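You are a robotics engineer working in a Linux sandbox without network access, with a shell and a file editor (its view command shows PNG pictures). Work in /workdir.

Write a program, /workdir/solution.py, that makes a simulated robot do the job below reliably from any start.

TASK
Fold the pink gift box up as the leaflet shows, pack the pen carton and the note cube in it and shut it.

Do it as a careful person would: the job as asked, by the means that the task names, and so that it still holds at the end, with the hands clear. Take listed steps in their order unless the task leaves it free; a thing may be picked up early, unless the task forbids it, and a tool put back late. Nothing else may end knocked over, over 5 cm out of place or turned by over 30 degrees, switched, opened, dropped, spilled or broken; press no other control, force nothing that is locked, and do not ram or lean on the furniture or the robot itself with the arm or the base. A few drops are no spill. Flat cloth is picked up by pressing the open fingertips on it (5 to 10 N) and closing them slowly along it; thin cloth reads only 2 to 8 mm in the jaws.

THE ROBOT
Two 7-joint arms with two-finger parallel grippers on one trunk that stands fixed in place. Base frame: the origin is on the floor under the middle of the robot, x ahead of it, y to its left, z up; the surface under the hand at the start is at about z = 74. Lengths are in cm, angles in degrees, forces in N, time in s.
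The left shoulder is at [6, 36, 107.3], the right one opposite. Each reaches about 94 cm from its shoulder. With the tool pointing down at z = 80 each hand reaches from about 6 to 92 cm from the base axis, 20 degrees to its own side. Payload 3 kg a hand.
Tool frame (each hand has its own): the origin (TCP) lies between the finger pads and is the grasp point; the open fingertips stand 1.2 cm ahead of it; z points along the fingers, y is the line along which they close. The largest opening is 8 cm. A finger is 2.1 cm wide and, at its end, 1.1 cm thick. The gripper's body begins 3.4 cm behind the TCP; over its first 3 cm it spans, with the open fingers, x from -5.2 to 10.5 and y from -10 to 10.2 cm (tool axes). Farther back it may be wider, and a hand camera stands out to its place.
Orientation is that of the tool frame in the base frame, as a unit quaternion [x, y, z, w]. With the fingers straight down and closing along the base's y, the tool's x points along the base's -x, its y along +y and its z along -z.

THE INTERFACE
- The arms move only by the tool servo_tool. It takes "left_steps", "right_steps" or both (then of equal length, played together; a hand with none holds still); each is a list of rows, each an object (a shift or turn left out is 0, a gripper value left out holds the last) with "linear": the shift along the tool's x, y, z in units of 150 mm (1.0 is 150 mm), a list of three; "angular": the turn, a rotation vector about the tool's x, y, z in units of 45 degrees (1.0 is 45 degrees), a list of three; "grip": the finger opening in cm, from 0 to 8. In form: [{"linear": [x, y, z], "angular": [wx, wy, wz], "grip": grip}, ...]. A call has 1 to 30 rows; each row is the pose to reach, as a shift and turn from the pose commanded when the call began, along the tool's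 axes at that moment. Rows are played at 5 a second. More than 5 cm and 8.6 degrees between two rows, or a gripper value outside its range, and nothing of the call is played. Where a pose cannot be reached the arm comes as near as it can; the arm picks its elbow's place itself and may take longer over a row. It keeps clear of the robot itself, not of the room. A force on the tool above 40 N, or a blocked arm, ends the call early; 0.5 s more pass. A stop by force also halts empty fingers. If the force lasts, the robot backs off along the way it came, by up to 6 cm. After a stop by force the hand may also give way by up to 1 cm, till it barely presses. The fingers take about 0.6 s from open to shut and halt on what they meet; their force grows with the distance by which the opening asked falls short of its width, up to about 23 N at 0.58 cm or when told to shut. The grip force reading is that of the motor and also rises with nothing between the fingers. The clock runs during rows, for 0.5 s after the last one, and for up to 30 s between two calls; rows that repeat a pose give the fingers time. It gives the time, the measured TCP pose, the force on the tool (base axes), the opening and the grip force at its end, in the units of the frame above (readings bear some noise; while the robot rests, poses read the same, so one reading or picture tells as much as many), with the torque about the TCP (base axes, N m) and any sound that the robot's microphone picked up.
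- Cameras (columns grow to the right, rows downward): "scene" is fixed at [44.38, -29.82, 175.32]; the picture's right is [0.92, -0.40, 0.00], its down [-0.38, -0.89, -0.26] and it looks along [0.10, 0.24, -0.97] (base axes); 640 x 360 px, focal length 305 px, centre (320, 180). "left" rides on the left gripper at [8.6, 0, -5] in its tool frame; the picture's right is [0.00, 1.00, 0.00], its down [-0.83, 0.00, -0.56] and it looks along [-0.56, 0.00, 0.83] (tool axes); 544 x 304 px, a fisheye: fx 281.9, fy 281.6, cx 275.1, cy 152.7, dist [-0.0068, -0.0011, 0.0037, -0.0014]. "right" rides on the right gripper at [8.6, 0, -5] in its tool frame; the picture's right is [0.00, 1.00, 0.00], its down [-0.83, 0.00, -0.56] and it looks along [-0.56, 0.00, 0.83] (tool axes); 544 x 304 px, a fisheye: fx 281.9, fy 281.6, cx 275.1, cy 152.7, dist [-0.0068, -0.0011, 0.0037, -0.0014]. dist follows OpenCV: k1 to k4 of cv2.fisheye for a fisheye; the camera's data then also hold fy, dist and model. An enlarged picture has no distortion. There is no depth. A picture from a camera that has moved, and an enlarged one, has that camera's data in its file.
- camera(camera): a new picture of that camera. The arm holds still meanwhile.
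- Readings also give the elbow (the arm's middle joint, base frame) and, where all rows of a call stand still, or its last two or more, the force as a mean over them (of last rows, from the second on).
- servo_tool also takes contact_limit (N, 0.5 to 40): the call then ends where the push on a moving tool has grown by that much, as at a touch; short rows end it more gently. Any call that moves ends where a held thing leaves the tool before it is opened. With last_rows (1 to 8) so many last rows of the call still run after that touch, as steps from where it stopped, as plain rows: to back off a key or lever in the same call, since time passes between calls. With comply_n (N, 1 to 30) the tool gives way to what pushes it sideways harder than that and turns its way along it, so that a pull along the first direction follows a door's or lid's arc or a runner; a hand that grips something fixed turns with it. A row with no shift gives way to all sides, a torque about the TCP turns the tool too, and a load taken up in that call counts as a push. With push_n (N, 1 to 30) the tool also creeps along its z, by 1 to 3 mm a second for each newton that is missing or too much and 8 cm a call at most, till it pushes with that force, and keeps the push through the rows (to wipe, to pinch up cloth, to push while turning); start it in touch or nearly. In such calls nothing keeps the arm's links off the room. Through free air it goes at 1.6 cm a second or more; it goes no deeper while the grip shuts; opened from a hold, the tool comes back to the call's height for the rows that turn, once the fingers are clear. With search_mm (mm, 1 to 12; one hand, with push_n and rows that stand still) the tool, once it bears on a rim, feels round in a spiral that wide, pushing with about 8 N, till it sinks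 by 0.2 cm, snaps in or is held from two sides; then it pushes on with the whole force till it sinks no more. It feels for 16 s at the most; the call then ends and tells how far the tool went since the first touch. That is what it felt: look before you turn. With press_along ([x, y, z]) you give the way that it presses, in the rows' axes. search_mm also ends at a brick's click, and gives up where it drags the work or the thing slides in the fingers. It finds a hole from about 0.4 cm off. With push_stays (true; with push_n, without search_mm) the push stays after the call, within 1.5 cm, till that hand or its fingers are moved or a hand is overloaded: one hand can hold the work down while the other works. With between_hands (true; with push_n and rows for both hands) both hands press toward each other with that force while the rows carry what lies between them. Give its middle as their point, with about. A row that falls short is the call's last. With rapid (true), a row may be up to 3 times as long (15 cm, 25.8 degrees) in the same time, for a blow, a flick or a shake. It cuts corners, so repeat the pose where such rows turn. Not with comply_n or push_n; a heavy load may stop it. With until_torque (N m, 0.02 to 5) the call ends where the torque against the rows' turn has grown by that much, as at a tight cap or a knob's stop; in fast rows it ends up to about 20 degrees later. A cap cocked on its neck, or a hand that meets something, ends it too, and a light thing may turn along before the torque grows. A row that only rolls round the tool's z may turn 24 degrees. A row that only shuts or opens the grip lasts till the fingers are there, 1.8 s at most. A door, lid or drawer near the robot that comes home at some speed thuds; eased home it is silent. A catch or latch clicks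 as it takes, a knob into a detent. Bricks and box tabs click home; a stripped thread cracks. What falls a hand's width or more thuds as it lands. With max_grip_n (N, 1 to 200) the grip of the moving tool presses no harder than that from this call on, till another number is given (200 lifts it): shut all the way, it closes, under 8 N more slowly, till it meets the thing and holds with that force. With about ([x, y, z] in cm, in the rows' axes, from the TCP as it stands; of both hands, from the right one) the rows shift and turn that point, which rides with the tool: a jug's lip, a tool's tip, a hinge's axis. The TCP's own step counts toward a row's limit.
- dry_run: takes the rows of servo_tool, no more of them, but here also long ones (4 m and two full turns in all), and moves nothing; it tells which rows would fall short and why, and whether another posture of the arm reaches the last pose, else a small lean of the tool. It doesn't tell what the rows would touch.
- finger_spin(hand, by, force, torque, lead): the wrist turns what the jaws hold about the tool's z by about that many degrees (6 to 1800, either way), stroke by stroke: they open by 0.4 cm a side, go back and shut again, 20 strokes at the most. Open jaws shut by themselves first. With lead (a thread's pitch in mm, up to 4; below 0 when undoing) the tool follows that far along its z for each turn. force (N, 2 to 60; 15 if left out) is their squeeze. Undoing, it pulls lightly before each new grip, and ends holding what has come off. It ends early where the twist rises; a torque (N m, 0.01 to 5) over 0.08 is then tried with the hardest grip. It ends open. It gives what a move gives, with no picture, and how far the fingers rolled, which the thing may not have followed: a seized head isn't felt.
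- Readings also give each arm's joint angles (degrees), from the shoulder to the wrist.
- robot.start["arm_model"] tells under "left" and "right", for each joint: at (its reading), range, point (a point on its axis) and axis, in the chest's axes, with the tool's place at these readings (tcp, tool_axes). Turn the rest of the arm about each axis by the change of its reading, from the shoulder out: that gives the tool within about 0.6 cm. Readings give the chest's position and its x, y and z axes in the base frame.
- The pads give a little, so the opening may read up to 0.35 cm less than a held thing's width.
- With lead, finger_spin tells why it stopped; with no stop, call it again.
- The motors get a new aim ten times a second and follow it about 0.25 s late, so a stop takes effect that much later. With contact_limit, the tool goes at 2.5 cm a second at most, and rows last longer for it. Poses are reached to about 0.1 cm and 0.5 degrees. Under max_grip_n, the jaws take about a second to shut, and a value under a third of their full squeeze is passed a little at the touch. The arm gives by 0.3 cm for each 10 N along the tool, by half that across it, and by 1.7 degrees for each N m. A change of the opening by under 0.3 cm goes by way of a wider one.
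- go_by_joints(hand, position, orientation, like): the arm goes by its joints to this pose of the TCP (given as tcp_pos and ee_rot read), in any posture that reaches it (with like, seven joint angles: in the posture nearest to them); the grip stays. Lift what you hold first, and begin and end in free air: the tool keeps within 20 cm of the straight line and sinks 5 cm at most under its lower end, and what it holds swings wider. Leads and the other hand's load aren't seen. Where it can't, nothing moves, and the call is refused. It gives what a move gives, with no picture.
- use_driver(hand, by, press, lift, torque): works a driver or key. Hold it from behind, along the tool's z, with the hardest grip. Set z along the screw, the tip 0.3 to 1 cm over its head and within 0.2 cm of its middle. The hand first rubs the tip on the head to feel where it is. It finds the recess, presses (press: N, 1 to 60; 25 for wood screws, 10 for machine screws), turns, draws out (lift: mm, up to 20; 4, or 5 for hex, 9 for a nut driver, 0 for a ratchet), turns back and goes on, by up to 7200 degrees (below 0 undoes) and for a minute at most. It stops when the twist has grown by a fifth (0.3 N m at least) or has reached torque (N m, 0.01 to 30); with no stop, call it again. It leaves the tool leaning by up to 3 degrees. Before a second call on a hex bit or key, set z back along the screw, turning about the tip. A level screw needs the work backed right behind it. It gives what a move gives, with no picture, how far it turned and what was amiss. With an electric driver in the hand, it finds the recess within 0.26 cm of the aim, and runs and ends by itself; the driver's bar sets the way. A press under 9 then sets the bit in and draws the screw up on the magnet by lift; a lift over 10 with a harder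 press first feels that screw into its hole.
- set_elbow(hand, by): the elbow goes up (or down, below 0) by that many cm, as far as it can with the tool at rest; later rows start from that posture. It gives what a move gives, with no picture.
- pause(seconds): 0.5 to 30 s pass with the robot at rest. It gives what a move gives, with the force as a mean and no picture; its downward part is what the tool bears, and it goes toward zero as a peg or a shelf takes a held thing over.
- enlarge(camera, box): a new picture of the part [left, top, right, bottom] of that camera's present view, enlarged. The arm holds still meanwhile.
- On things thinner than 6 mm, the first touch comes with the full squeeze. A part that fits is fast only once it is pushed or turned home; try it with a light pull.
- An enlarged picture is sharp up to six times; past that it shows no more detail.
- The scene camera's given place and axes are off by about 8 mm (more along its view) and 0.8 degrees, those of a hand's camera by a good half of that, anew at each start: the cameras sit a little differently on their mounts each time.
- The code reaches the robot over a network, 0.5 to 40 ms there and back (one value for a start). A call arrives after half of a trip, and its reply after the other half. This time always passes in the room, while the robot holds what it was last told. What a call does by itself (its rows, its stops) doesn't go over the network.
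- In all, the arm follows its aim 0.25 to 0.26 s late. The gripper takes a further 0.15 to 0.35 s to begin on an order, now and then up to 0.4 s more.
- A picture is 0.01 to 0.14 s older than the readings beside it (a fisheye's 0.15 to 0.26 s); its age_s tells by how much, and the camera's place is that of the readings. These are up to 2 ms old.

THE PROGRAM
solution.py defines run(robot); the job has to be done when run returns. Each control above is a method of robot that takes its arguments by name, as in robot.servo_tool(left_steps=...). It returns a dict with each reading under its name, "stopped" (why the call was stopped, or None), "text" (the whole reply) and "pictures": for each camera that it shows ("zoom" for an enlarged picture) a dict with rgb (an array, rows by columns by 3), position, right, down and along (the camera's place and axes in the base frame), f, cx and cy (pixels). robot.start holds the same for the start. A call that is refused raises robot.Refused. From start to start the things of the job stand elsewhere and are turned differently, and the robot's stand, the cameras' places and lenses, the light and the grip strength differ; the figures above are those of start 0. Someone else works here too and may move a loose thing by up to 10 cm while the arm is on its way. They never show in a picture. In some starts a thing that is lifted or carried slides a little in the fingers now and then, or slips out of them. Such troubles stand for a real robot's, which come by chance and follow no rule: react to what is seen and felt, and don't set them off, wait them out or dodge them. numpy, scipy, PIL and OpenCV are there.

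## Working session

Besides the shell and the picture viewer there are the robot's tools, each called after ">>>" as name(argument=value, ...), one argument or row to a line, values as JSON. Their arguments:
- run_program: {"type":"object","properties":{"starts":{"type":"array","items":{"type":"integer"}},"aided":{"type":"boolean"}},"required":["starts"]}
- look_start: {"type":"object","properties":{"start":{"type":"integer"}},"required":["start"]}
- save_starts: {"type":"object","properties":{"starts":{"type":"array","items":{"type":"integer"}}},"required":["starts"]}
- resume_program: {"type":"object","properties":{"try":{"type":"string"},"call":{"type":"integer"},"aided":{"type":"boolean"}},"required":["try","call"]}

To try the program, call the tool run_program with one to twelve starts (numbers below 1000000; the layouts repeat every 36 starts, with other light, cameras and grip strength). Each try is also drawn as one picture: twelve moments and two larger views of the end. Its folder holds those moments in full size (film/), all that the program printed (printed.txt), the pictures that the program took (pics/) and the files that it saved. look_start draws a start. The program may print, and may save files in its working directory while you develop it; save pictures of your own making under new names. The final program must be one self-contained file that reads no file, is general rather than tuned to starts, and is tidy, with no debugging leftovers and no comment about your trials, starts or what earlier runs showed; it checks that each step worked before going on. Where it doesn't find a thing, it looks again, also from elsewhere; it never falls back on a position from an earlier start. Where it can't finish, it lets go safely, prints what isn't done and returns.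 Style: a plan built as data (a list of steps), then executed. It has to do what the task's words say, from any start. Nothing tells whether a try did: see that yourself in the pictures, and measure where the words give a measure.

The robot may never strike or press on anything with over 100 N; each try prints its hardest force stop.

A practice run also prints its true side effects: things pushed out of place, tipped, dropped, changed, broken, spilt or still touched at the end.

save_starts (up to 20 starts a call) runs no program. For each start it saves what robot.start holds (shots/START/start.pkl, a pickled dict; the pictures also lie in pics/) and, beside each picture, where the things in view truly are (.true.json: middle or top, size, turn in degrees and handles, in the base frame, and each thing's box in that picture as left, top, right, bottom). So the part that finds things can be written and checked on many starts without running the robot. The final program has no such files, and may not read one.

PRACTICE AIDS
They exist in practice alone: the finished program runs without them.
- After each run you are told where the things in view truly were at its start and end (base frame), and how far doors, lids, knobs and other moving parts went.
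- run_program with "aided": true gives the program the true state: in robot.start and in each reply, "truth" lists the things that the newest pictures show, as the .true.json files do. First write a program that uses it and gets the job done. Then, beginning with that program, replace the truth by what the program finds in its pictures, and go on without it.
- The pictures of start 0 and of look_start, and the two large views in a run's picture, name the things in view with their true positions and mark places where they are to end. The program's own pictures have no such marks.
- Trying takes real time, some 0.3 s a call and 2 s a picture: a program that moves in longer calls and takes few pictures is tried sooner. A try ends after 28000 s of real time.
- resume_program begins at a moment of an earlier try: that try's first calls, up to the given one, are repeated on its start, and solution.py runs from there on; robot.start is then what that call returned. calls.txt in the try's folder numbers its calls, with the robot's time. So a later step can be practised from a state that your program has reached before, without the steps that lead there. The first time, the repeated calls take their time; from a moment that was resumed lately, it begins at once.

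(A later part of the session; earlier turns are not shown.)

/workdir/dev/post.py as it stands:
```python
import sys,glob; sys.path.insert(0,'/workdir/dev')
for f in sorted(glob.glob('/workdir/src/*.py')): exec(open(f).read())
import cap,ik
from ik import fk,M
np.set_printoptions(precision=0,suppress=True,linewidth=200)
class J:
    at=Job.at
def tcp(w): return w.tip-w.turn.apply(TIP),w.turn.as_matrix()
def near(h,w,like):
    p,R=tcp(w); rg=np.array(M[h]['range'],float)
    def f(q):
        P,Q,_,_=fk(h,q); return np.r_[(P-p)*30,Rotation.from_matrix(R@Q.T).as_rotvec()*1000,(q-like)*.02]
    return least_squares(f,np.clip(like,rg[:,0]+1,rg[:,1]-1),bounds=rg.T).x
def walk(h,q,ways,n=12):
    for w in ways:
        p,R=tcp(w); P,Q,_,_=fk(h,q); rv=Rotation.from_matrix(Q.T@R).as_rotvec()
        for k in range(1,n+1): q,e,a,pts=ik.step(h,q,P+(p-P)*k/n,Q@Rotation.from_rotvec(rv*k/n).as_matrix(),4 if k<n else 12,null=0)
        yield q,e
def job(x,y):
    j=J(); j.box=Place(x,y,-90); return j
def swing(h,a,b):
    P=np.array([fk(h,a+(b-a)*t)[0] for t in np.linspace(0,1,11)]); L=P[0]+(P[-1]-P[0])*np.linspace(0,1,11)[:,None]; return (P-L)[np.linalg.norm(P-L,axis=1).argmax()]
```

>>> run_program(
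  starts=[39,40,41,42,53,58,62,64],
  aided=true,
)

```text
start 39: the program ran to its end; ended at 261 s after 124 calls; force stops 0; side effects: desk set front is still touched; picture: runs/082_start39/film.png
truly, at the start (base frame, cm): pink gift box middle [65.2, 25.0, 74.1], turned 176.0 degrees; pen carton middle [59.5, 45.7, 74.8], turned -177.0 degrees; pink gift box inside top [65.2, 24.6, 74.3], turned 176.0 degrees; note cube middle [51.1, -14.9, 75.2], turned 163.0 degrees; pink gift box right lid wing middle [53.4, 8.4, 74.1], turned to 0.0 degrees (shut 90.0, open 0.0); pink gift box tuck flap middle [63.6, -0.3, 74.1], turned to -0.0 degrees (shut 90.0, open 0.0); pink gift box lid middle [64.1, 7.9, 74.1], turned to -0.0 degrees (shut 90.0, open 0.0); pink gift box right back ear middle [52.6, 17.2, 74.1], turned to 0.0 degrees (shut 90.0, open 0.0); pink gift box back wall middle [64.7, 16.3, 74.1], turned to -0.0 degrees (shut 90.0, open 0.0); pink gift box left lid wing middle [74.8, 7.1, 74.1], turned to 0.0 degrees (shut 90.0, open 0.0); pink gift box right wall top middle [49.5, 25.9, 74.1], turned to -0.0 degrees (shut 90.0, open 0.0); pink gift box right outer wall middle [52.6, 25.7, 74.1], turned to -0.0 degrees (shut 90.0, open 0.0); pink gift box right inner wall middle [46.5, 26.1, 74.1], turned to -0.0 degrees (shut 90.0, open 0.0)
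truly, at the end (base frame, cm): pink gift box middle [55.0, 5.5, 74.2], turned -90.0 degrees; pen carton middle [59.5, 45.7, 74.8], turned -177.0 degrees; pink gift box inside top [55.4, 5.5, 74.3], turned -90.0 degrees; pink gift box right front ear middle [49.0, -6.6, 76.8], turned to -1.0 degrees (shut 90.0, open 0.0); pink gift box front wall middle [49.0, 5.5, 76.9], turned to 87.7 degrees (shut 90.0, open 0.0); pink gift box right outer wall middle [55.0, -7.1, 74.2], turned to 0.1 degrees (shut 90.0, open 0.0); pink gift box right wall top middle [55.0, -10.2, 74.2], turned to -0.3 degrees (shut 90.0, open 0.0); pink gift box right back ear middle [61.6, -6.6, 76.7], turned to -1.1 degrees (shut 90.0, open 0.0); pink gift box right inner wall middle [55.0, -13.2, 74.2], turned to 0.3 degrees (shut 90.0, open 0.0); pink gift box back wall middle [61.6, 5.5, 76.8], turned to 76.4 degrees (shut 90.0, open 0.0); pink gift box right lid wing middle [63.2, -5.2, 85.3], turned to 0.1 degrees (shut 90.0, open 0.0); pink gift box lid middle [63.1, 5.5, 85.2], turned to 4.3 degrees (shut 90.0, open 0.0); pink gift box left front ear middle [48.9, 17.6, 76.8], turned to -1.0 degrees (shut 90.0, open 0.0); pink gift box left outer wall middle [55.0, 18.1, 74.2], turned to 0.3 degrees (shut 90.0, open 0.0); pink gift box left back ear middle [61.6, 17.6, 76.7], turned to -1.1 degrees (shut 90.0, open 0.0); pink gift box tuck flap middle [64.4, 5.5, 93.2], turned to 1.5 degrees (shut 90.0, open 0.0)
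truly, parts that move: pink gift box right lid wing turns from 90 (shut) to 0 (open) degrees: 0 at the start, 0 to 0.1 on the way, 0.1 at the end; pink gift box tuck flap turns from 90 (shut) to 0 (open) degrees: -0 at the start, -0 to 2.7 on the way, 1.5 at the end; pink gift box lid turns from 90 (shut) to 0 (open) degrees: -0 at the start, -0.2 to 15.5 on the way, 4.3 at the end; pink gift box right back ear turns from 90 (shut) to 0 (open) degrees: 0 at the start, -3.7 to 0.1 on the way, -1.1 at the end; pink gift box back wall turns from 90 (shut) to 0 (open) degrees: -0 at the start, -0 to 137 on the way, 76.4 at the end; pink gift box left lid wing turns from 90 (shut) to 0 (open) degrees: 0 at the start, 0 to 1 on the way, 1 at the end; pink gift box right wall top turns from 90 (shut) to 0 (open) degrees: -0 at the start, -0.3 to -0 on the way, -0.3 at the end; pink gift box right outer wall turns from 90 (shut) to 0 (open) degrees: -0 at the start, -0 to 0.1 on the way, 0.1 at the end

start 40: the program ran to its end; ended at 283 s after 144 calls; force stops 0; side effects: desk set front is still touched; picture: runs/082_start40/film.png
truly, at the start (base frame, cm): pink gift box middle [67.8, 17.1, 74.1], turned 177.0 degrees; pen carton middle [55.9, 41.4, 74.8], turned 96.0 degrees; pink gift box inside top [67.8, 16.7, 74.3], turned 177.0 degrees; note cube middle [50.7, -26.1, 75.2], turned -34.0 degrees; pink gift box right front ear middle [56.2, 26.3, 74.1], turned to -0.0 degrees (shut 90.0, open 0.0); pink gift box tuck flap middle [66.4, -8.1, 74.1], turned to -0.0 degrees (shut 90.0, open 0.0); pink gift box right lid wing middle [56.1, 0.5, 74.1], turned to 0.0 degrees (shut 90.0, open 0.0); pink gift box lid middle [66.8, 0.0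, 74.1], turned to -0.0 degrees (shut 90.0, open 0.0); pink gift box right inner wall middle [49.1, 18.2, 74.1], turned to 0.0 degrees (shut 90.0, open 0.0); pink gift box right wall top middle [52.1, 18.0, 74.1], turned to 0.0 degrees (shut 90.0, open 0.0); pink gift box right outer wall middle [55.2, 17.8, 74.1], turned to -0.0 degrees (shut 90.0, open 0.0); pink gift box front wall middle [68.3, 25.7, 74.1], turned to 0.0 degrees (shut 90.0, open 0.0); pink gift box left lid wing middle [77.5, -0.7, 74.1], turned to 0.0 degrees (shut 90.0, open 0.0); pink gift box back wall middle [67.3, 8.5, 74.1], turned to -0.0 degrees (shut 90.0, open 0.0); pink gift box right back ear middle [55.2, 9.3, 74.1], turned to 0.0 degrees (shut 90.0, open 0.0); pink gift box left back ear middle [79.4, 7.9, 74.1], turned to 0.0 degrees (shut 90.0, open 0.0)
truly, at the end (base frame, cm): pink gift box middle [55.0, 0.0, 74.2], turned -90.0 degrees; pen carton middle [55.9, 41.4, 74.8], turned -180.0 degrees; pink gift box inside top [55.4, 0.0, 74.3], turned -90.0 degrees; note cube middle [48.5, -39.1, 75.2], turned 0.0 degrees; pink gift box right front ear middle [48.9, -12.1, 76.8], turned to -0.9 degrees (shut 90.0, open 0.0); pink gift box front wall middle [49.0, 0.0, 76.9], turned to 87.9 degrees (shut 90.0, open 0.0); pink gift box right outer wall middle [55.0, -12.6, 74.2], turned to 0.2 degrees (shut 90.0, open 0.0); pink gift box right wall top middle [55.0, -15.7, 74.2], turned to -0.3 degrees (shut 90.0, open 0.0); pink gift box right inner wall middle [54.9, -18.7, 74.2], turned to 0.3 degrees (shut 90.0, open 0.0); pink gift box right back ear middle [61.5, -12.1, 76.7], turned to -1.1 degrees (shut 90.0, open 0.0); pink gift box back wall middle [61.5, 0.0, 76.9],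 turned to 77.1 degrees (shut 90.0, open 0.0); pink gift box right lid wing middle [63.1, -10.7, 85.3], turned to 0.1 degrees (shut 90.0, open 0.0); pink gift box lid middle [63.1, 0.0, 85.2], turned to 3.4 degrees (shut 90.0, open 0.0); pink gift box left front ear middle [49.0, 12.1, 76.8], turned to -0.9 degrees (shut 90.0, open 0.0); pink gift box left outer wall middle [55.0, 12.6, 74.2], turned to 0.5 degrees (shut 90.0, open 0.0); pink gift box tuck flap middle [64.3, 0.0, 93.2], turned to 1.5 degrees (shut 90.0, open 0.0)
truly, parts that move: pink gift box right front ear turns from 90 (shut) to 0 (open) degrees: -0 at the start, -7 to -0 on the way, -0.9 at the end; pink gift box tuck flap turns from 90 (shut) to 0 (open) degrees: -0 at the start, -0 to 2.7 on the way, 1.5 at the end; pink gift box right lid wing turns from 90 (shut) to 0 (open) degrees: 0 at the start, 0 to 0.1 on the way, 0.1 at the end; pink gift box lid turns from 90 (shut) to 0 (open) degrees: -0 at the start, -0.2 to 15.1 on the way, 3.4 at the end; pink gift box right inner wall turns from 90 (shut) to 0 (open) degrees: 0 at the start, 0 to 0.3 on the way, 0.3 at the end; pink gift box right wall top turns from 90 (shut) to 0 (open) degrees: 0 at the start, -0.3 to 0 on the way, -0.3 at the end; pink gift box right outer wall turns from 90 (shut) to 0 (open) degrees: -0 at the start, -0 to 0.4 on the way, 0.2 at the end; pink gift box front wall turns from 90 (shut) to 0 (open) degrees: 0 at the start, 0 to 139.6 on the way, 87.9 at the end

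start 41: the program ran to its end; ended at 273 s after 131 calls; force stops 0; side effects: desk set front is still touched; picture: runs/082_start41/film.png
truly, at the start (base frame, cm): pink gift box middle [56.3, 9.7, 74.1], turned -176.0 degrees; pen carton middle [65.9, 33.7, 74.8], turned 30.0 degrees; pink gift box inside top [56.3, 9.3, 74.3], turned -176.0 degrees; note cube middle [45.6, -22.1, 75.2], turned -42.0 degrees; pink gift box tuck flap middle [58.0, -15.5, 74.1], turned to -0.0 degrees (shut 90.0, open 0.0); pink gift box right lid wing middle [46.8, -8.3, 74.1], turned to 0.0 degrees (shut 90.0, open 0.0); pink gift box lid middle [57.4, -7.4, 74.1], turned to -0.0 degrees (shut 90.0, open 0.0); pink gift box right back ear middle [44.8, 0.4, 74.1], turned to 0.0 degrees (shut 90.0, open 0.0); pink gift box back wall middle [56.9, 1.1, 74.1], turned to -0.0 degrees (shut 90.0, open 0.0); pink gift box front wall middle [55.7, 18.3, 74.1], turned to 0.0 degrees (shut 90.0, open 0.0); pink gift box left lid wing middle [68.1, -6.8, 74.1], turned to 0.0 degrees (shut 90.0, open 0.0); pink gift box right front ear middle [43.7, 17.4, 74.1], turned to -0.0 degrees (shut 90.0, open 0.0); pink gift box left front ear middle [67.8, 19.0, 74.1], turned to -0.0 degrees (shut 90.0, open 0.0); pink gift box left back ear middle [68.9, 2.0, 74.1], turned to 0.0 degrees (shut 90.0, open 0.0); pink gift box right outer wall middle [43.7, 8.9, 74.1], turned to -0.0 degrees (shut 90.0, open 0.0); pink gift box right wall top middle [40.7, 8.7, 74.1], turned to -0.0 degrees (shut 90.0, open 0.0)
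truly, at the end (base frame, cm): pink gift box middle [55.0, 5.6, 74.1], turned -90.0 degrees; pen carton middle [70.1, 39.6, 74.8], turned -90.0 degrees; pink gift box inside top [55.4, 5.6, 74.3], turned -90.0 degrees; note cube middle [44.0, -33.6, 75.2], turned 0.0 degrees; pink gift box right front ear middle [49.0, -6.5, 76.8], turned to -1.0 degrees (shut 90.0, open 0.0); pink gift box front wall middle [49.0, 5.6, 76.9], turned to 87.7 degrees (shut 90.0, open 0.0); pink gift box right outer wall middle [55.1, -7.0, 74.2], turned to 0.1 degrees (shut 90.0, open 0.0); pink gift box right wall top middle [55.1, -10.1, 74.2], turned to -0.2 degrees (shut 90.0, open 0.0); pink gift box right inner wall middle [55.1, -13.1, 74.2], turned to 0.2 degrees (shut 90.0, open 0.0); pink gift box right back ear middle [61.6, -6.5, 76.7], turned to -1.2 degrees (shut 90.0, open 0.0); pink gift box back wall middle [61.6, 5.6, 76.8], turned to 76.8 degrees (shut 90.0, open 0.0); pink gift box right lid wing middle [63.2, -5.1, 85.3], turned to 0.3 degrees (shut 90.0, open 0.0); pink gift box lid middle [63.1, 5.6, 85.2], turned to 3.9 degrees (shut 90.0, open 0.0); pink gift box left front ear middle [49.0, 17.7, 76.8], turned to -1.0 degrees (shut 90.0, open 0.0); pink gift box left outer wall middle [55.0, 18.2, 74.2], turned to 0.3 degrees (shut 90.0, open 0.0); pink gift box tuck flap middle [64.4, 5.6, 93.2], turned to 1.5 degrees (shut 90.0, open 0.0)
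truly, parts that move: pink gift box tuck flap turns from 90 (shut) to 0 (open) degrees: -0 at the start, -0 to 2.9 on the way, 1.5 at the end; pink gift box right lid wing turns from 90 (shut) to 0 (open) degrees: 0 at the start, 0 to 0.3 on the way, 0.3 at the end; pink gift box lid turns from 90 (shut) to 0 (open) degrees: -0 at the start, -0.2 to 15.5 on the way, 3.9 at the end; pink gift box right back ear turns from 90 (shut) to 0 (open) degrees: 0 at the start, -3.3 to 0.3 on the way, -1.2 at the end; pink gift box back wall turns from 90 (shut) to 0 (open) degrees: -0 at the start, -0 to 136.7 on the way, 76.8 at the end; pink gift box front wall turns from 90 (shut) to 0 (open) degrees: 0 at the start, -0.1 to 142.5 on the way, 87.7 at the end; pink gift box left lid wing turns from 90 (shut) to 0 (open) degrees: 0 at the start, 0 to 1 on the way, 1 at the end; pink gift box right front ear turns from 90 (shut) to 0 (open) degrees: -0 at the start, -13.3 to -0 on the way, -1 at the end

start 42: the program ran to its end; ended at 256 s after 126 calls; force stops 0; side effects: desk set front is still touched; picture: runs/082_start42/film.png
truly, at the start (base frame, cm): pink gift box middle [59.6, 8.4, 74.1], turned -146.0 degrees; pen carton middle [57.2, 38.4, 74.8], turned -153.0 degrees; pink gift box inside top [59.8, 8.1, 74.3], turned -146.0 degrees; note cube middle [48.2, -17.0, 75.2], turned -139.0 degrees; pink gift box right lid wing middle [60.4, -11.9, 74.1], turned to 0.0 degrees (shut 90.0, open 0.0); pink gift box right back ear middle [54.4, -5.4, 74.1], turned to 0.0 degrees (shut 90.0, open 0.0); pink gift box front wall middle [54.7, 15.6, 74.1], turned to 0.0 degrees (shut 90.0, open 0.0); pink gift box right inner wall middle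 [44.1, -2.1, 74.1], turned to 0.0 degrees (shut 90.0, open 0.0); pink gift box right front ear middle [44.8, 8.7, 74.1], turned to -0.0 degrees (shut 90.0, open 0.0); pink gift box right wall top middle [46.6, -0.4, 74.1], turned to 0.0 degrees (shut 90.0, open 0.0); pink gift box right outer wall middle [49.1, 1.3, 74.1], turned to -0.0 degrees (shut 90.0, open 0.0); pink gift box left front ear middle [64.8, 22.3, 74.1], turned to -0.0 degrees (shut 90.0, open 0.0); pink gift box lid middle [69.2, -5.8, 74.1], turned to -0.0 degrees (shut 90.0, open 0.0); pink gift box back wall middle [64.4, 1.3, 74.1], turned to -0.0 degrees (shut 90.0, open 0.0); pink gift box tuck flap middle [73.8, -12.5, 74.1], turned to -0.0 degrees (shut 90.0, open 0.0); pink gift box left outer wall middle [70.0, 15.5, 74.1], turned to -0.0 degrees (shut 90.0, open 0.0)
truly, at the end (base frame, cm): pink gift box middle [55.0, -0.1, 74.2], turned -90.0 degrees; pen carton middle [57.4, 38.5, 74.8], turned -180.0 degrees; pink gift box inside top [55.4, -0.1, 74.3], turned -90.0 degrees; note cube middle [44.9, -39.1, 75.2], turned -180.0 degrees; pink gift box right front ear middle [49.0, -12.2, 76.8], turned to -1.0 degrees (shut 90.0, open 0.0); pink gift box front wall middle [49.0, -0.1, 76.9], turned to 87.8 degrees (shut 90.0, open 0.0); pink gift box right outer wall middle [55.1, -12.7, 74.2], turned to 0.1 degrees (shut 90.0, open 0.0); pink gift box right wall top middle [55.1, -15.8, 74.2], turned to -0.3 degrees (shut 90.0, open 0.0); pink gift box right inner wall middle [55.1, -18.8, 74.2], turned to 0.3 degrees (shut 90.0, open 0.0); pink gift box right back ear middle [61.6, -12.2, 76.7], turned to -1.1 degrees (shut 90.0, open 0.0); pink gift box back wall middle [61.6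, -0.1, 76.8], turned to 76.8 degrees (shut 90.0, open 0.0); pink gift box right lid wing middle [63.2, -10.8, 85.3], turned to 0.2 degrees (shut 90.0, open 0.0); pink gift box lid middle [63.2, -0.1, 85.2], turned to 3.3 degrees (shut 90.0, open 0.0); pink gift box left front ear middle [49.0, 12.0, 76.8], turned to -1.0 degrees (shut 90.0, open 0.0); pink gift box left outer wall middle [55.0, 12.5, 74.2], turned to 0.4 degrees (shut 90.0, open 0.0); pink gift box left back ear middle [61.5, 12.0, 76.7], turned to -1.1 degrees (shut 90.0, open 0.0)
truly, parts that move: pink gift box right lid wing turns from 90 (shut) to 0 (open) degrees: 0 at the start, 0 to 0.2 on the way, 0.2 at the end; pink gift box right back ear turns from 90 (shut) to 0 (open) degrees: 0 at the start, -4.1 to 0.3 on the way, -1.1 at the end; pink gift box front wall turns from 90 (shut) to 0 (open) degrees: 0 at the start, 0 to 140.7 on the way, 87.8 at the end; pink gift box right inner wall turns from 90 (shut) to 0 (open) degrees: 0 at the start, 0 to 0.4 on the way, 0.3 at the end; pink gift box right front ear turns from 90 (shut) to 0 (open) degrees: -0 at the start, -9.5 to -0 on the way, -1 at the end; pink gift box right wall top turns from 90 (shut) to 0 (open) degrees: 0 at the start, -0.3 to 0 on the way, -0.3 at the end; pink gift box right outer wall turns from 90 (shut) to 0 (open) degrees: -0 at the start, -0 to 0.3 on the way, 0.1 at the end; pink gift box left front ear turns from 90 (shut) to 0 (open) degrees: -0 at the start, -9.5 to -0 on the way, -1 at the end

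start 53: the program ran to its end; ended at 286 s after 140 calls; force stops 0; side effects: desk set front is still touched; picture: runs/082_start53/film.png
truly, at the start (base frame, cm): pink gift box middle [62.7, -2.8, 74.1], turned 164.0 degrees; pen carton middle [55.7, 24.0, 74.8], turned 29.0 degrees; pink gift box inside top [62.6, -3.2, 74.3], turned 164.0 degrees; note cube middle [62.8, -35.4, 75.2], turned -176.0 degrees; pink gift box tuck flap middle [55.5, -27.0, 74.1], turned to -0.0 degrees (shut 90.0, open 0.0); pink gift box lid middle [57.8, -19.2, 74.1], turned to -0.0 degrees (shut 90.0, open 0.0); pink gift box right front ear middle [53.5, 8.8, 74.1], turned to -0.0 degrees (shut 90.0, open 0.0); pink gift box left lid wing middle [68.1, -22.4, 74.1], turned to 0.0 degrees (shut 90.0, open 0.0); pink gift box right lid wing middle [47.5, -16.3, 74.1], turned to 0.0 degrees (shut 90.0, open 0.0); pink gift box back wall middle [60.2, -11.1, 74.1], turned to -0.0 degrees (shut 90.0, open 0.0); pink gift box front wall middle [65.1, 5.5, 74.1], turned to 0.0 degrees (shut 90.0, open 0.0); pink gift box left back ear middle [71.9, -14.4, 74.1], turned to 0.0 degrees (shut 90.0, open 0.0); pink gift box right back ear middle [48.7, -7.5, 74.1], turned to 0.0 degrees (shut 90.0, open 0.0); pink gift box right outer wall middle [50.6, 0.8, 74.1], turned to -0.0 degrees (shut 90.0, open 0.0); pink gift box right wall top middle [47.7, 1.6, 74.1], turned to -0.0 degrees (shut 90.0, open 0.0); pink gift box right inner wall middle [44.7, 2.5, 74.1], turned to -0.0 degrees (shut 90.0, open 0.0)
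truly, at the end (base frame, cm): pink gift box middle [54.9, 0.1, 74.1], turned -90.0 degrees; pen carton middle [53.0, 38.5, 74.8], turned 0.0 degrees; pink gift box inside top [55.3, 0.1, 74.3], turned -90.0 degrees; note cube middle [62.3, -39.1, 75.2], turned -180.0 degrees; pink gift box right front ear middle [49.0, -12.0, 76.8], turned to -0.9 degrees (shut 90.0, open 0.0); pink gift box front wall middle [49.0, 0.1, 76.9], turned to 88.4 degrees (shut 90.0, open 0.0); pink gift box right outer wall middle [55.0, -12.5, 74.2], turned to 0.2 degrees (shut 90.0, open 0.0); pink gift box right wall top middle [55.0, -15.6, 74.2], turned to -0.3 degrees (shut 90.0, open 0.0); pink gift box right inner wall middle [55.0, -18.6, 74.2], turned to 0.2 degrees (shut 90.0, open 0.0); pink gift box right back ear middle [61.5, -12.0, 76.7], turned to -1.2 degrees (shut 90.0, open 0.0); pink gift box back wall middle [61.5, 0.1, 76.8], turned to 76.9 degrees (shut 90.0, open 0.0); pink gift box right lid wing middle [63.4, -10.6, 85.3], turned to 0.1 degrees (shut 90.0, open 0.0); pink gift box lid middle [63.3, 0.1, 85.1], turned to 1.0 degrees (shut 90.0, open 0.0); pink gift box left front ear middle [48.9, 12.2, 76.8], turned to -0.9 degrees (shut 90.0, open 0.0); pink gift box left outer wall middle [54.9, 12.7, 74.2], turned to 0.2 degrees (shut 90.0, open 0.0); pink gift box left back ear middle [61.4, 12.2, 76.7], turned to -1.2 degrees (shut 90.0, open 0.0)
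truly, parts that move: pink gift box tuck flap turns from 90 (shut) to 0 (open) degrees: -0 at the start, -0 to 2.1 on the way, 1.5 at the end; pink gift box lid turns from 90 (shut) to 0 (open) degrees: -0 at the start, -0.2 to 14.4 on the way, 1 at the end; pink gift box right front ear turns from 90 (shut) to 0 (open) degrees: -0 at the start, -7.9 to -0 on the way, -0.9 at the end; pink gift box left lid wing turns from 90 (shut) to 0 (open) degrees: 0 at the start, 0 to 1 on the way, 0.9 at the end; pink gift box right lid wing turns from 90 (shut) to 0 (open) degrees: 0 at the start, 0 to 0.1 on the way, 0.1 at the end; pink gift box back wall turns from 90 (shut) to 0 (open) degrees: -0 at the start, -0 to 137.7 on the way, 76.9 at the end; pink gift box front wall turns from 90 (shut) to 0 (open) degrees: 0 at the start, -1.2 to 140 on the way, 88.4 at the end; pink gift box left back ear turns from 90 (shut) to 0 (open) degrees: 0 at the start, -1.2 to 0.6 on the way, -1.2 at the end

start 58: the program ran to its end; ended at 159 s after 86 calls; force stops 0; side effects: none; picture: runs/082_start58/film.png
truly, at the start (base frame, cm): pink gift box middle [59.1, -1.4, 74.1], turned -154.0 degrees; pen carton middle [45.5, 24.5, 74.8], turned 151.0 degrees; pink gift box inside top [59.3, -1.8, 74.3], turned -154.0 degrees; note cube middle [41.2, -33.6, 75.2], turned -138.0 degrees; pink gift box right lid wing middle [57.1, -21.7, 74.1], turned to 0.0 degrees (shut 90.0, open 0.0); pink gift box right back ear middle [52.0, -14.4, 74.1], turned to 0.0 degrees (shut 90.0, open 0.0); pink gift box lid middle [66.6, -16.8, 74.1], turned to -0.0 degrees (shut 90.0, open 0.0); pink gift box tuck flap middle [70.2, -24.1, 74.1], turned to -0.0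 degrees (shut 90.0, open 0.0); pink gift box back wall middle [62.9, -9.2, 74.1], turned to -0.0 degrees (shut 90.0, open 0.0); pink gift box right outer wall middle [47.8, -7.0, 74.1], turned to -0.0 degrees (shut 90.0, open 0.0); pink gift box right wall top middle [45.0, -8.3, 74.1], turned to 0.0 degrees (shut 90.0, open 0.0); pink gift box front wall middle [55.3, 6.3, 74.1], turned to 0.0 degrees (shut 90.0, open 0.0); pink gift box right inner wall middle [42.3, -9.7, 74.1], turned to 0.0 degrees (shut 90.0, open 0.0); pink gift box left lid wing middle [76.3, -12.3, 74.1], turned to 0.0 degrees (shut 90.0, open 0.0); pink gift box left front ear middle [66.2, 11.5, 74.1], turned to -0.0 degrees (shut 90.0, open 0.0); pink gift box right front ear middle [44.5, 0.9, 74.1], turned to -0.0 degrees (shut 90.0, open 0.0)
truly, at the end (base frame, cm): pink gift box middle [42.9, -1.3, 74.2], turned -91.0 degrees; pen carton middle [72.5, 28.5, 74.8], turned 90.0 degrees; pink gift box inside top [43.3, -1.3, 74.3], turned -91.0 degrees; note cube middle [40.4, -39.1, 75.2], turned -180.0 degrees; pink gift box right front ear middle [35.0, -13.3, 76.0], turned to 0.0 degrees (shut 90.0, open 0.0); pink gift box front wall middle [35.2, -1.2, 76.1], turned to 46.2 degrees (shut 90.0, open 0.0); pink gift box right outer wall middle [42.7, -13.9, 74.2], turned to 0.0 degrees (shut 90.0, open 0.0); pink gift box right wall top middle [42.7, -17.0, 74.2], turned to 0.0 degrees (shut 90.0, open 0.0); pink gift box left inner wall middle [43.2, 17.4, 74.2], turned to 0.0 degrees (shut 90.0, open 0.0); pink gift box right inner wall middle [42.6, -20.0, 74.2], turned to 0.0 degrees (shut 90.0, open 0.0); pink gift box left wall top middle [43.2, 14.4, 74.2], turned to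 -0.0 degrees (shut 90.0, open 0.0); pink gift box left back ear middle [51.7, 10.6, 74.2], turned to 0.0 degrees (shut 90.0, open 0.0); pink gift box left outer wall middle [43.1, 11.3, 74.2], turned to 0.0 degrees (shut 90.0, open 0.0); pink gift box left front ear middle [35.4, 10.9, 76.0], turned to 0.1 degrees (shut 90.0, open 0.0); pink gift box right back ear middle [51.3, -13.5, 74.2], turned to 0.0 degrees (shut 90.0, open 0.0); pink gift box left lid wing middle [60.4, 9.1, 74.2], turned to 0.0 degrees (shut 90.0, open 0.0)
truly, parts that move: pink gift box right lid wing turns from 90 (shut) to 0 (open) degrees: 0 at the start, 0 to 0.1 on the way, 0 at the end; pink gift box right back ear turns from 90 (shut) to 0 (open) degrees: 0 at the start, 0 to 0 on the way, 0 at the end; pink gift box lid turns from 90 (shut) to 0 (open) degrees: -0 at the start, -0 to -0 on the way, -0 at the end; pink gift box tuck flap turns from 90 (shut) to 0 (open) degrees: -0 at the start, -0 to -0 on the way, -0 at the end; pink gift box back wall turns from 90 (shut) to 0 (open) degrees: -0 at the start, -0 to 0.4 on the way, -0 at the end; pink gift box right outer wall turns from 90 (shut) to 0 (open) degrees: -0 at the start, -0 to -0 on the way, 0 at the end; pink gift box right wall top turns from 90 (shut) to 0 (open) degrees: 0 at the start, 0 to 0 on the way, 0 at the end; pink gift box front wall turns from 90 (shut) to 0 (open) degrees: 0 at the start, -0.1 to 47.6 on the way, 46.2 at the end
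FAILED carry the box onto the table a pose is out of the arm's reach

start 62: the program ran to its end; ended at 327 s after 169 calls; force stops 0; side effects: desk set front is still touched; picture: runs/082_start62/film.png
truly, at the start (base frame, cm): pink gift box middle [59.4, 6.9, 74.1], turned 140.0 degrees; pen carton middle [58.6, 30.9, 74.8], turned -163.0 degrees; pink gift box inside top [59.2, 6.6, 74.3], turned 140.0 degrees; note cube middle [58.9, -22.7, 75.2], turned 39.0 degrees; pink gift box left lid wing middle [56.5, -13.2, 74.1], turned to 0.0 degrees (shut 90.0, open 0.0); pink gift box left back ear middle [63.2, -7.4, 74.1], turned to 0.0 degrees (shut 90.0, open 0.0); pink gift box left inner wall middle [73.8, -5.1, 74.1], turned to 0.0 degrees (shut 90.0, open 0.0); pink gift box left wall top middle [71.4, -3.2, 74.1], turned to 0.0 degrees (shut 90.0, open 0.0); pink gift box right front ear middle [55.6, 21.2, 74.1], turned to -0.0 degrees (shut 90.0, open 0.0); pink gift box left outer wall middle [69.1, -1.2, 74.1], turned to -0.0 degrees (shut 90.0, open 0.0); pink gift box lid middle [48.4, -6.2, 74.1], turned to -0.0 degrees (shut 90.0, open 0.0); pink gift box back wall middle [53.8, 0.3, 74.1], turned to -0.0 degrees (shut 90.0, open 0.0); hook ticket middle [70.6, 55.0, 77.0], turned -90.0 degrees; pink gift box right inner wall middle [45.1, 18.9, 74.1], turned to 0.0 degrees (shut 90.0, open 0.0); pink gift box right wall top middle [47.4, 17.0, 74.1], turned to 0.0 degrees (shut 90.0, open 0.0); pink gift box tuck flap middle [43.2, -12.5, 74.1], turned to -0.0 degrees (shut 90.0, open 0.0)
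truly, at the end (base frame, cm): pink gift box middle [55.0, 0.0, 74.2], turned -90.0 degrees; pen carton middle [58.0, 38.5, 74.8], turned 180.0 degrees; pink gift box inside top [55.4, 0.0, 74.3], turned -90.0 degrees; note cube middle [55.3, -38.9, 75.2], turned 0.0 degrees; pink gift box right front ear middle [49.0, -12.1, 76.8], turned to -1.0 degrees (shut 90.0, open 0.0); pink gift box front wall middle [49.0, 0.0, 76.9], turned to 87.9 degrees (shut 90.0, open 0.0); pink gift box right outer wall middle [55.0, -12.6, 74.2], turned to 0.2 degrees (shut 90.0, open 0.0); pink gift box right wall top middle [55.0, -15.7, 74.2], turned to -0.3 degrees (shut 90.0, open 0.0); pink gift box right inner wall middle [55.0, -18.7, 74.2], turned to 0.3 degrees (shut 90.0, open 0.0); pink gift box right back ear middle [61.6, -12.1, 76.7], turned to -1.2 degrees (shut 90.0, open 0.0); pink gift box back wall middle [61.5, 0.0, 76.8], turned to 76.7 degrees (shut 90.0, open 0.0); pink gift box right lid wing middle [63.4, -10.7, 85.3], turned to 0.1 degrees (shut 90.0, open 0.0); pink gift box lid middle [63.4, 0.0, 85.1], turned to 0.9 degrees (shut 90.0, open 0.0); pink gift box left front ear middle [48.9, 12.1, 76.8], turned to -1.0 degrees (shut 90.0, open 0.0); pink gift box left outer wall middle [55.0, 12.6, 74.2], turned to 0.3 degrees (shut 90.0, open 0.0); pink gift box left back ear middle [61.5, 12.1, 76.7], turned to -1.2 degrees (shut 90.0, open 0.0)
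truly, parts that move: pink gift box left lid wing turns from 90 (shut) to 0 (open) degrees: 0 at the start, 0 to 1.5 on the way, 1.3 at the end; pink gift box left back ear turns from 90 (shut) to 0 (open) degrees: 0 at the start, -1.2 to 1.5 on the way, -1.2 at the end; pink gift box left inner wall turns from 90 (shut) to 0 (open) degrees: 0 at the start, 0 to 0.1 on the way, 0.1 at the end; pink gift box left wall top turns from 90 (shut) to 0 (open) degrees: 0 at the start, -0.1 to 0 on the way, -0.1 at the end; pink gift box right front ear turns from 90 (shut) to 0 (open) degrees: -0 at the start, -7.8 to 0.6 on the way, -1 at the end; pink gift box left outer wall turns from 90 (shut) to 0 (open) degrees: -0 at the start, -0 to 2 on the way, 0.3 at the end; pink gift box lid turns from 90 (shut) to 0 (open) degrees: -0 at the start, -0.2 to 14.9 on the way, 0.9 at the end; pink gift box back wall turns from 90 (shut) to 0 (open) degrees: -0 at the start, -0 to 137.9 on the way, 76.7 at the end

start 64: the program ran to its end; ended at 266 s after 121 calls; force stops 0; side effects: desk set front is still touched; picture: runs/082_start64/film.png
truly, at the start (base frame, cm): pink gift box middle [57.4, 11.3, 74.1], turned -177.0 degrees; pen carton middle [52.8, 36.2, 74.8], turned 166.0 degrees; pink gift box inside top [57.4, 10.9, 74.3], turned -177.0 degrees; note cube middle [52.8, -39.0, 75.2], turned 169.0 degrees; pink gift box front wall middle [57.0, 19.9, 74.1], turned to 0.0 degrees (shut 90.0, open 0.0); pink gift box left front ear middle [69.1, 20.4, 74.1], turned to -0.0 degrees (shut 90.0, open 0.0); pink gift box left outer wall middle [70.0, 11.9, 74.1], turned to -0.0 degrees (shut 90.0, open 0.0); pink gift box right front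 ear middle [44.9, 19.3, 74.1], turned to -0.0 degrees (shut 90.0, open 0.0); pink gift box left wall top middle [73.1, 12.0, 74.1], turned to 0.0 degrees (shut 90.0, open 0.0); pink gift box left inner wall middle [76.1, 12.1, 74.1], turned to 0.0 degrees (shut 90.0, open 0.0); pink gift box tuck flap middle [58.5, -13.9, 74.1], turned to -0.0 degrees (shut 90.0, open 0.0); pink gift box right outer wall middle [44.8, 10.8, 74.1], turned to -0.0 degrees (shut 90.0, open 0.0); pink gift box back wall middle [57.8, 2.7, 74.1], turned to -0.0 degrees (shut 90.0, open 0.0); pink gift box left back ear middle [69.9, 3.3, 74.1], turned to 0.0 degrees (shut 90.0, open 0.0); pink gift box lid middle [58.2, -5.8, 74.1], turned to -0.0 degrees (shut 90.0, open 0.0); pink gift box right wall top middle [41.7, 10.6, 74.1], turned to 0.0 degrees (shut 90.0, open 0.0)
truly, at the end (base frame, cm): pink gift box middle [53.5, 0.0, 74.1], turned -90.0 degrees; pen carton middle [68.6, 38.8, 74.8], turned 180.0 degrees; pink gift box inside top [53.9, 0.0, 74.3], turned -90.0 degrees; note cube middle [52.8, -39.0, 75.2], turned 169.0 degrees; pink gift box right front ear middle [47.5, -12.1, 76.8], turned to -0.9 degrees (shut 90.0, open 0.0); pink gift box front wall middle [47.5, 0.0, 76.9], turned to 87.9 degrees (shut 90.0, open 0.0); pink gift box right outer wall middle [53.5, -12.6, 74.2], turned to 0.1 degrees (shut 90.0, open 0.0); pink gift box right wall top middle [53.5, -15.7, 74.2], turned to -0.2 degrees (shut 90.0, open 0.0); pink gift box right inner wall middle [53.5, -18.7, 74.2], turned to 0.2 degrees (shut 90.0, open 0.0); pink gift box right back ear middle [60.0, -12.1, 76.7], turned to -1.2 degrees (shut 90.0, open 0.0); pink gift box back wall middle [60.0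, 0.0, 76.9], turned to 77.4 degrees (shut 90.0, open 0.0); pink gift box right lid wing middle [61.5, -10.7, 85.3], turned to 0.2 degrees (shut 90.0, open 0.0); pink gift box lid middle [61.5, 0.0, 85.2], turned to 3.5 degrees (shut 90.0, open 0.0); pink gift box left front ear middle [47.5, 12.1, 76.8], turned to -0.9 degrees (shut 90.0, open 0.0); pink gift box left outer wall middle [53.5, 12.6, 74.2], turned to 0.1 degrees (shut 90.0, open 0.0); pink gift box tuck flap middle [62.7, 0.0, 93.2], turned to 1.5 degrees (shut 90.0, open 0.0)
truly, parts that move: pink gift box front wall turns from 90 (shut) to 0 (open) degrees: 0 at the start, -0.1 to 140.6 on the way, 87.9 at the end; pink gift box left front ear turns from 90 (shut) to 0 (open) degrees: -0 at the start, -9.1 to 0.8 on the way, -0.9 at the end; pink gift box left outer wall turns from 90 (shut) to 0 (open) degrees: -0 at the start, -0 to 1.4 on the way, 0.1 at the end; pink gift box right front ear turns from 90 (shut) to 0 (open) degrees: -0 at the start, -9.1 to -0 on the way, -0.9 at the end; pink gift box left wall top turns from 90 (shut) to 0 (open) degrees: 0 at the start, 0 to 0 on the way, 0 at the end; pink gift box left inner wall turns from 90 (shut) to 0 (open) degrees: 0 at the start, 0 to 0 on the way, -0 at the end; pink gift box tuck flap turns from 90 (shut) to 0 (open) degrees: -0 at the start, -0 to 2.1 on the way, 1.5 at the end; pink gift box right outer wall turns from 90 (shut) to 0 (open) degrees: -0 at the start, -0 to 0.2 on the way, 0.1 at the end
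```

```bash
cd /workdir; dev/s.sh 8
```

```text
runs/082_start39
== 0 look over the table after call 0 t=0 box(65.2, 25.0, 176.0, 0) 
   places [[53.2, 5.5], [50.8, 5.5], [55.0, 5.5]]
== 4 lift the front wall after call 59 t=98.2 box(52.2, 4.9, -93.0, 0) lfe=1
== END 124 260.6 box(55.0, 5.5, -90.0, 0) bw=76 fw=88 lbe=-1 lfe=-1 l=4 rbe=-1 rfe=-1
runs/082_start40
== 0 look over the table after call 0 t=0 box(67.8, 17.1, 177.0, 0) 
   places [[53.2, 0.0], [50.8, 0.0], [55.0, 0.0]]
== 4 lift the front wall after call 80 t=122.5 box(53.2, 0.9, -90.0, 0) 
== END 144 282.7 box(55.0, 0.0, -90.0, 0) bw=77 fw=88 lfe=-1 l=3 rbe=-1 rfe=-1 tf=2
runs/082_start41
== 0 look over the table after call 0 t=0 box(56.3, 9.7, -176.0, 0) 
   places [[47.6, 5.5], [47.0, 5.5], [55.0, 5.5]]
== 4 lift the front wall after call 68 t=111.5 box(47.7, 1.1, -96.0, 0) lfe=1
== END 131 272.9 box(55.0, 5.6, -90.0, 0) bw=77 fw=88 lfe=-1 l=4 rbe=-1 rfe=-1 tf=2
runs/082_start42
== 0 look over the table after call 0 t=0 box(59.6, 8.4, -146.0, 0) 
   places [[48.2, 0.0], [47.0, 0.0], [55.0, 0.0]]
== 4 lift the front wall after call 63 t=98.3 box(48.1, -0.4, -90.0, 0) 
== END 126 256.4 box(55.0, -0.1, -90.0, 0) bw=77 fw=88 lbe=-1 lfe=-1 l=3 rbe=-1 rfe=-1
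runs/082_start53
== 0 look over the table after call 0 t=0 box(62.7, -2.8, 164.0, 0) 
   places [[52.2, 0.0], [49.8, 0.0], [55.0, 0.0]]
== 4 lift the front wall after call 76 t=124.3 box(52.4, -6.4, -90.0, 0) 
== END 140 286.1 box(54.9, 0.1, -90.0, 0) bw=77 fw=88 lbe=-1 lfe=-1 l=1 rbe=-1 rfe=-1
runs/082_start58
== 0 look over the table after call 0 t=0 box(59.1, -1.4, -154.0, 0) 
   places [[43.2, 0.0], [46.5, 0.0], [53.5, 0.0]]
== 4 lift the front wall after call 70 t=118.6 box(42.8, -1.3, -91.0, 0) 
== 5 carry the box onto the table after call 83 t=152.6 box(42.9, -1.3, -91.0, 0) 
  #84 r(8.9,-11.0,15.1) g7.94 
! #85 r(8.7,-11.1,14.2) g3.96 J[-48 -14 124 174  51 -32 -65] right hand out of reach, approached as far as the arm can: row 1 (row 1: joint 4, 6 at its end (1 is at the shoulder); short by 2.1 cm and 0.0 degrees 
FAILED 5 carry the box onto the table OutOfReach("a pose is out of the arm's reach") 

runs/082_start62
== 0 look over the table after call 0 t=0 box(59.4, 6.9, 140.0, 0) 
   places [[47.6, 0.0], [47.0, 0.0], [55.0, 0.0]]
== 4 lift the front wall after call 105 t=162.6 box(47.6, -3.4, -92.0, 0) 
== END 169 327.0 box(55.0, 0.0, -90.0, 0) bw=77 fw=88 lbe=-1 lfe=-1 l=1 rbe=-1 rfe=-1
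runs/082_start64
== 0 look over the table after call 0 t=0 box(57.4, 11.3, -177.0, 0) 
   places [[42.6, 0.0], [46.5, 0.0], [53.5, 0.0]]
== 4 lift the front wall after call 57 t=104.5 box(42.5, 1.5, -89.0, 0) 
== END 120 265.8 box(53.5, 0.0, -90.0, 0) bw=77 fw=88 lfe=-1 l=4 rbe=-1 rfe=-1 tf=2
```

```bash
cd /workdir; for d in runs/080_* runs/082_* runs/079_*; do n=$(grep '^== 5' $d/log.txt | sed 's/.*after call \([0-9]*\).*box(\([0-9.]*\), \([-0-9.]*\),.*/\1 \2 \3/'); set -- $n; echo "$d box $2 $3"; awk -v n=$1 '$1>=n && $1<=n+2' $d/jlog.txt | sed 's/ l \[.*\] [0-9.-]* r / /'; done 2>&1 | cut -c1-110; cat dev/sim.py | head -80
```

```text
runs/080_start12 box 53.2 7.8
60 [-43, 32, 81, 146, -120, 36, 34] 0.1 go_by_joints
61 [-26, 46, 64, 142, -133, 47, 41] 0.0 servo_tool
runs/080_start16 box 38.2 5.0
73 [45, -12, 12, 164, -101, 21, 58] 0.0 servo_tool
74 [46, 10, 14, 155, -120, 31, 81] 0.0 servo_tool
runs/080_start23 box 43.2 -9.2
53 [24, -22, 8, 172, -139, 12, 77] 0.1 go_by_joints
54 [32, 3, 8, 167, -149, 32, 94] 0.1 servo_tool
runs/080_start30 box 37.5 7.1
71 [-4, -20, 64, 161, -87, 7, 55] 0.0 servo_tool
72 [-6, 25, 66, 154, -114, 46, 66] 0.0 servo_tool
runs/080_start31 box 57.4 -1.2
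71 [-58, 28, 84, 150, -125, 32, 38] 0.0 go_by_joints
72 [-38, 43, 64, 146, -138, 44, 44] 0.1 servo_tool
runs/080_start35 box 38.3 3.0
76 [27, -16, 28, 166, -103, 16, 61] 0.1 go_by_joints
77 [28, 9, 30, 158, -122, 33, 80] 0.1 servo_tool
runs/082_start39 box 52.3 4.8
73 [-46, 30, 88, 151, -114, 44, 42] 0.1 go_by_joints
74 [-23, 42, 64, 146, -129, 54, 51] 0.1 servo_tool
runs/082_start40 box 53.4 0.9
94 [-58, 28, 91, 154, -121, 36, 41] 0.2 go_by_joints
95 [-34, 40, 66, 149, -135, 48, 49] 0.1 servo_tool
runs/082_start41 box 47.8 0.9
82 [-59, 30, 102, 160, -111, 48, 48] 0.1 go_by_joints
83 [-24, 34, 68, 154, -125, 55, 61] 0.0 servo_tool
runs/082_start42 box 48.3 -0.5
77 [-70, 27, 105, 162, -120, 38, 46] 0.0 go_by_joints
78 [-32, 32, 68, 156, -134, 49, 58] 0.0 servo_tool
runs/082_start53 box 52.6 -6.5
90 [-79, 44, 95, 163, -128, 42, 27] 0.0 go_by_joints
91 [-56, 49, 71, 158, -145, 52, 39] 0.0 servo_tool
runs/082_start58 box 42.9 -1.3
84 [-42, -11, 119, 174, 56, -32, -71] 0.1 servo_tool
85 [-48, -14, 124, 174, 51, -32, -65] 0.1 servo_tool
runs/082_start62 box 47.8 -3.5
119 [26, -10, 10, 161, -129, 16, 70] 0.0 go_by_joints
120 [29, 10, 12, 156, -140, 30, 86] 0.0 servo_tool
runs/082_start64 box 42.7 1.5
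71 [53, -11, -6, 163, -116, 22, 62] 0.2 servo_tool
72 [56, 9, -4, 156, -132, 30, 86] 0.1 servo_tool
runs/079_start18 box 48.4 21.7
88 [-10, 42, 74, 132, -108, 58, 39] 0.0 go_by_joints
89 [2, 52, 61, 127, -119, 60, 46] 0.0 servo_tool
runs/079_start2 box 47.8 1.1
67 [-66, 28, 103, 161, -119, 40, 45] 0.1 go_by_joints
68 [-30, 34, 68, 155, -133, 50, 57] 0.1 servo_tool
runs/079_start30 box  
1 [15, -39, 5, 149, 3, 71, 18] 0.2 servo_tool
# offline posture simulator: min-norm IK through all rows; reports joint limits and arm-arm gaps
import os; os.environ['OMP_NUM_THREADS']=os.environ['OPENBLAS_NUM_THREADS']='1'
exec(open('/workdir/dev/post.py').read())
from multiprocessing import Pool
T9=np.linspace(0,1,7)[:,None,None]
def cloud(h,q):
    P=cap.parts(h,q); a=np.array([v[0] for v in P.values()]); b=np.array([v[1] for v in P.values()])
    return (a+(b-a)*T9).reshape(-1,3),np.tile([v[2] for v in P.values()],7),list(P)*7
def solve(h,q,p,R):
    rg=np.array(M[h]['range'],float); q=q.copy()
    for k in range(25):
        P,Q,pts,ax=fk(h,q); e=np.r_[(p-P)/30,cv2.Rodrigues(R@Q.T)[0].ravel()]
        if abs(e).max()<1e-3: break
        Jm=np.vstack([np.cross(ax,P-pts).T/30,ax.T]); w=np.ones(7)
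        for _ in range(3):
            A=Jm*w; dq=np.degrees(A.T@np.linalg.solve(A@A.T+1e-3*np.eye(6),e)); dq*=min(1,4/abs(dq).max())
            bad=((q<=rg[:,0])&(dq<0))|((q>=rg[:,1])&(dq>0))
            if not bad.any(): break
            w[bad]=0
        q=np.clip(q+dq,*rg.T)
    return q,max(np.linalg.norm(e[:3])*30,np.degrees(np.linalg.norm(e[3:]))/5)
class Sim:
    class Refused(Exception): pass
    def __init__(s,P):
        s.P=P; s.q={d:near(NAME[d],Way(*P[d][:2]),np.array([20,10,0,130,0,40,-70.])) for d in SIDES}; s.start=s.read(); s.tag=0; s.rep={}; s.C={}; s.n=0; s.trace=[]
    def read(s):
        r={'stopped':None,'text':'heard: click'}
        for d,(t,R,g) in s.P.items():
            n=NAME[d]; r.update({n+'_tcp_pos':t-R.apply(TIP),n+'_ee_rot':R.as_quat(),n+'_finger_gap':max(g,.27),n+'_contact_force':[0,0,20],n+'_joint angles':s.q[d],n+'_gripper_force':0})
        return r
    def pause(s,seconds): return s.read()
    def note(s,key,v,txt):
        if v<s.rep.get((s.tag,key),(1e9,))[0]: s.rep[s.tag,key]=(v,txt)
    def check(s,ds):
        for d in SIDES:
            if d in ds or d not in s.C: s.C[d]=cloud(NAME[d],s.q[d])
        (a,r,n),(b,w,m)=s.C[LEFT],s.C[RIGHT]; D=np.linalg.norm(a[:,None]-b,axis=-1)-r[:,None]-w
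        hand=np.isin(n,('hand','cam','black'))[:,None]&np.isin(m,('hand','cam','black','l7'))|np.isin(n,('hand','cam','black','l7'))[:,None]&np.isin(m,('hand','cam','black'))
        for key,E,lim in (('G',np.where(hand,99,D),5),('H',np.where(hand,D,99),2)):
            i,k=np.unravel_index(E.argmin(),E.shape)
            if E[i,k]<lim: s.note(key,E[i,k],f'{n[i]}/{m[k]}={E[i,k]:.1f}#{s.n}')
        for d in ds:
            v,j=cap.margin(NAME[d],s.q[d])
            if v<3: s.note('J%d'%d,v,f'{NAME[d][0]}J{j}:{v:.0f}#{s.n}')
    def go_by_joints(s,hand,position,orientation,like):
        d=LEFT if hand=='left' else RIGHT; R=Rotation.from_quat(orientation); t=np.array(position)+R.apply(TIP); s.n+=1
        q=near(hand,Way(t,R),np.array(like,float)); dev=swing(hand,s.q[d],q)
        if np.linalg.norm(dev)>4: s.note('D',-np.linalg.norm(dev),f'{hand[0]}dev{dev.round()}')
        q0=s.q[d]
        for k in np.linspace(0,1,6): s.q[d]=q0+(q-q0)*k; s.check([d])
        s.P[d][:2]=t,R; s.trace.append((s.tag,s.n,'joints',s.q[LEFT].round(),s.q[RIGHT].round())); return s.read()
    def servo_tool(s,**k):
        s.n+=1; S={d:list(s.P[d]) for d in SIDES}; ds=[d for d in SIDES if NAME[d]+'_steps' in k]
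        for i in range(len(k.get('left_steps') or k['right_steps'])):
            for d in ds:
                row=k[NAME[d]+'_steps'][i]; t,R,_=S[d]; N=R*Rotation.from_rotvec(np.array(row['angular'])*45,degrees=True)
                p=t-R.apply(TIP)+R.apply(np.array(row['linear'])*15); o=s.P[d]
                assert np.linalg.norm(p-o[0]+o[1].apply(TIP))<5 and np.degrees((o[1].inv()*N).magnitude())<8.6,(s.tag,s.n,i)
                s.P[d]=[p+N.apply(TIP),N,row.get('grip',o[2])]; q0=s.q[d]; s.q[d],e=solve(NAME[d],q0,p,N.as_matrix())
                if e>.3: s.note('E%d'%d,-e,f'{NAME[d][0]}SHORT{e:.1f}#{s.n}')
                if abs(s.q[d]-q0).max()>45: s.note('V%d'%d,-abs(s.q[d]-q0).max(),f'{NAME[d][0]}jump{abs(s.q[d]-q0).max():.0f}#{s.n}')
            s.check(ds)
        s.trace.append((s.tag,s.n,*[s.job.box.local(s.P[d][0]).round() for d in ds],s.q[LEFT].round(),s.q[RIGHT].round())); return s.read()
def require(*a): pass
def measure(job,*a,**k): return True
def holding(*a): return True
def packed(*a): return True
def lid_stands_open(*a): return 0
def pen_in_fingers(job,lean): return job.box.point((0,0,0))
Job.look=lambda s,c:None
def hover_over(job,item,roll,lean):
    place=job.items[item]; tilt=max(lean,needed_lean(job,item,place,roll),key=abs); turn=grasp_turn(job,item,place,roll,tilt); a=job.arms
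    above=Way(place.point((0,0,1))-12*turn.apply([0,0,1]),turn,8); a.stage(item.hand,Way(np.append(above.tip[:2],max(above.tip[2],a.aim[item.hand].tip[2])),turn,8),above); return turn,tilt
def one(case,last=None):
    ex,ey,fx,wx,y=case; box=Place(ex,ey,-90)
    P={d:list(fingertip(d,box.point(BLANK_MIDDLE)-(0,d*19,0),14)) for d in SIDES}
    m=Sim(P); j=m.job=Job(m); j.box=j.edge_place=box; j.flat_place=Place(fx,y,-90); j.work_place=Place(wx,y,-90); j.furniture=np.zeros(MAP.shape[:2],bool)
    j.items={PEN:Place(54,y+39,0),CUBE:Place(58,y-38,0)}
    for n,(title,step,*d) in list(enumerate(PLAN))[4:last]: m.tag=n; step(j,*d)
    return m
```

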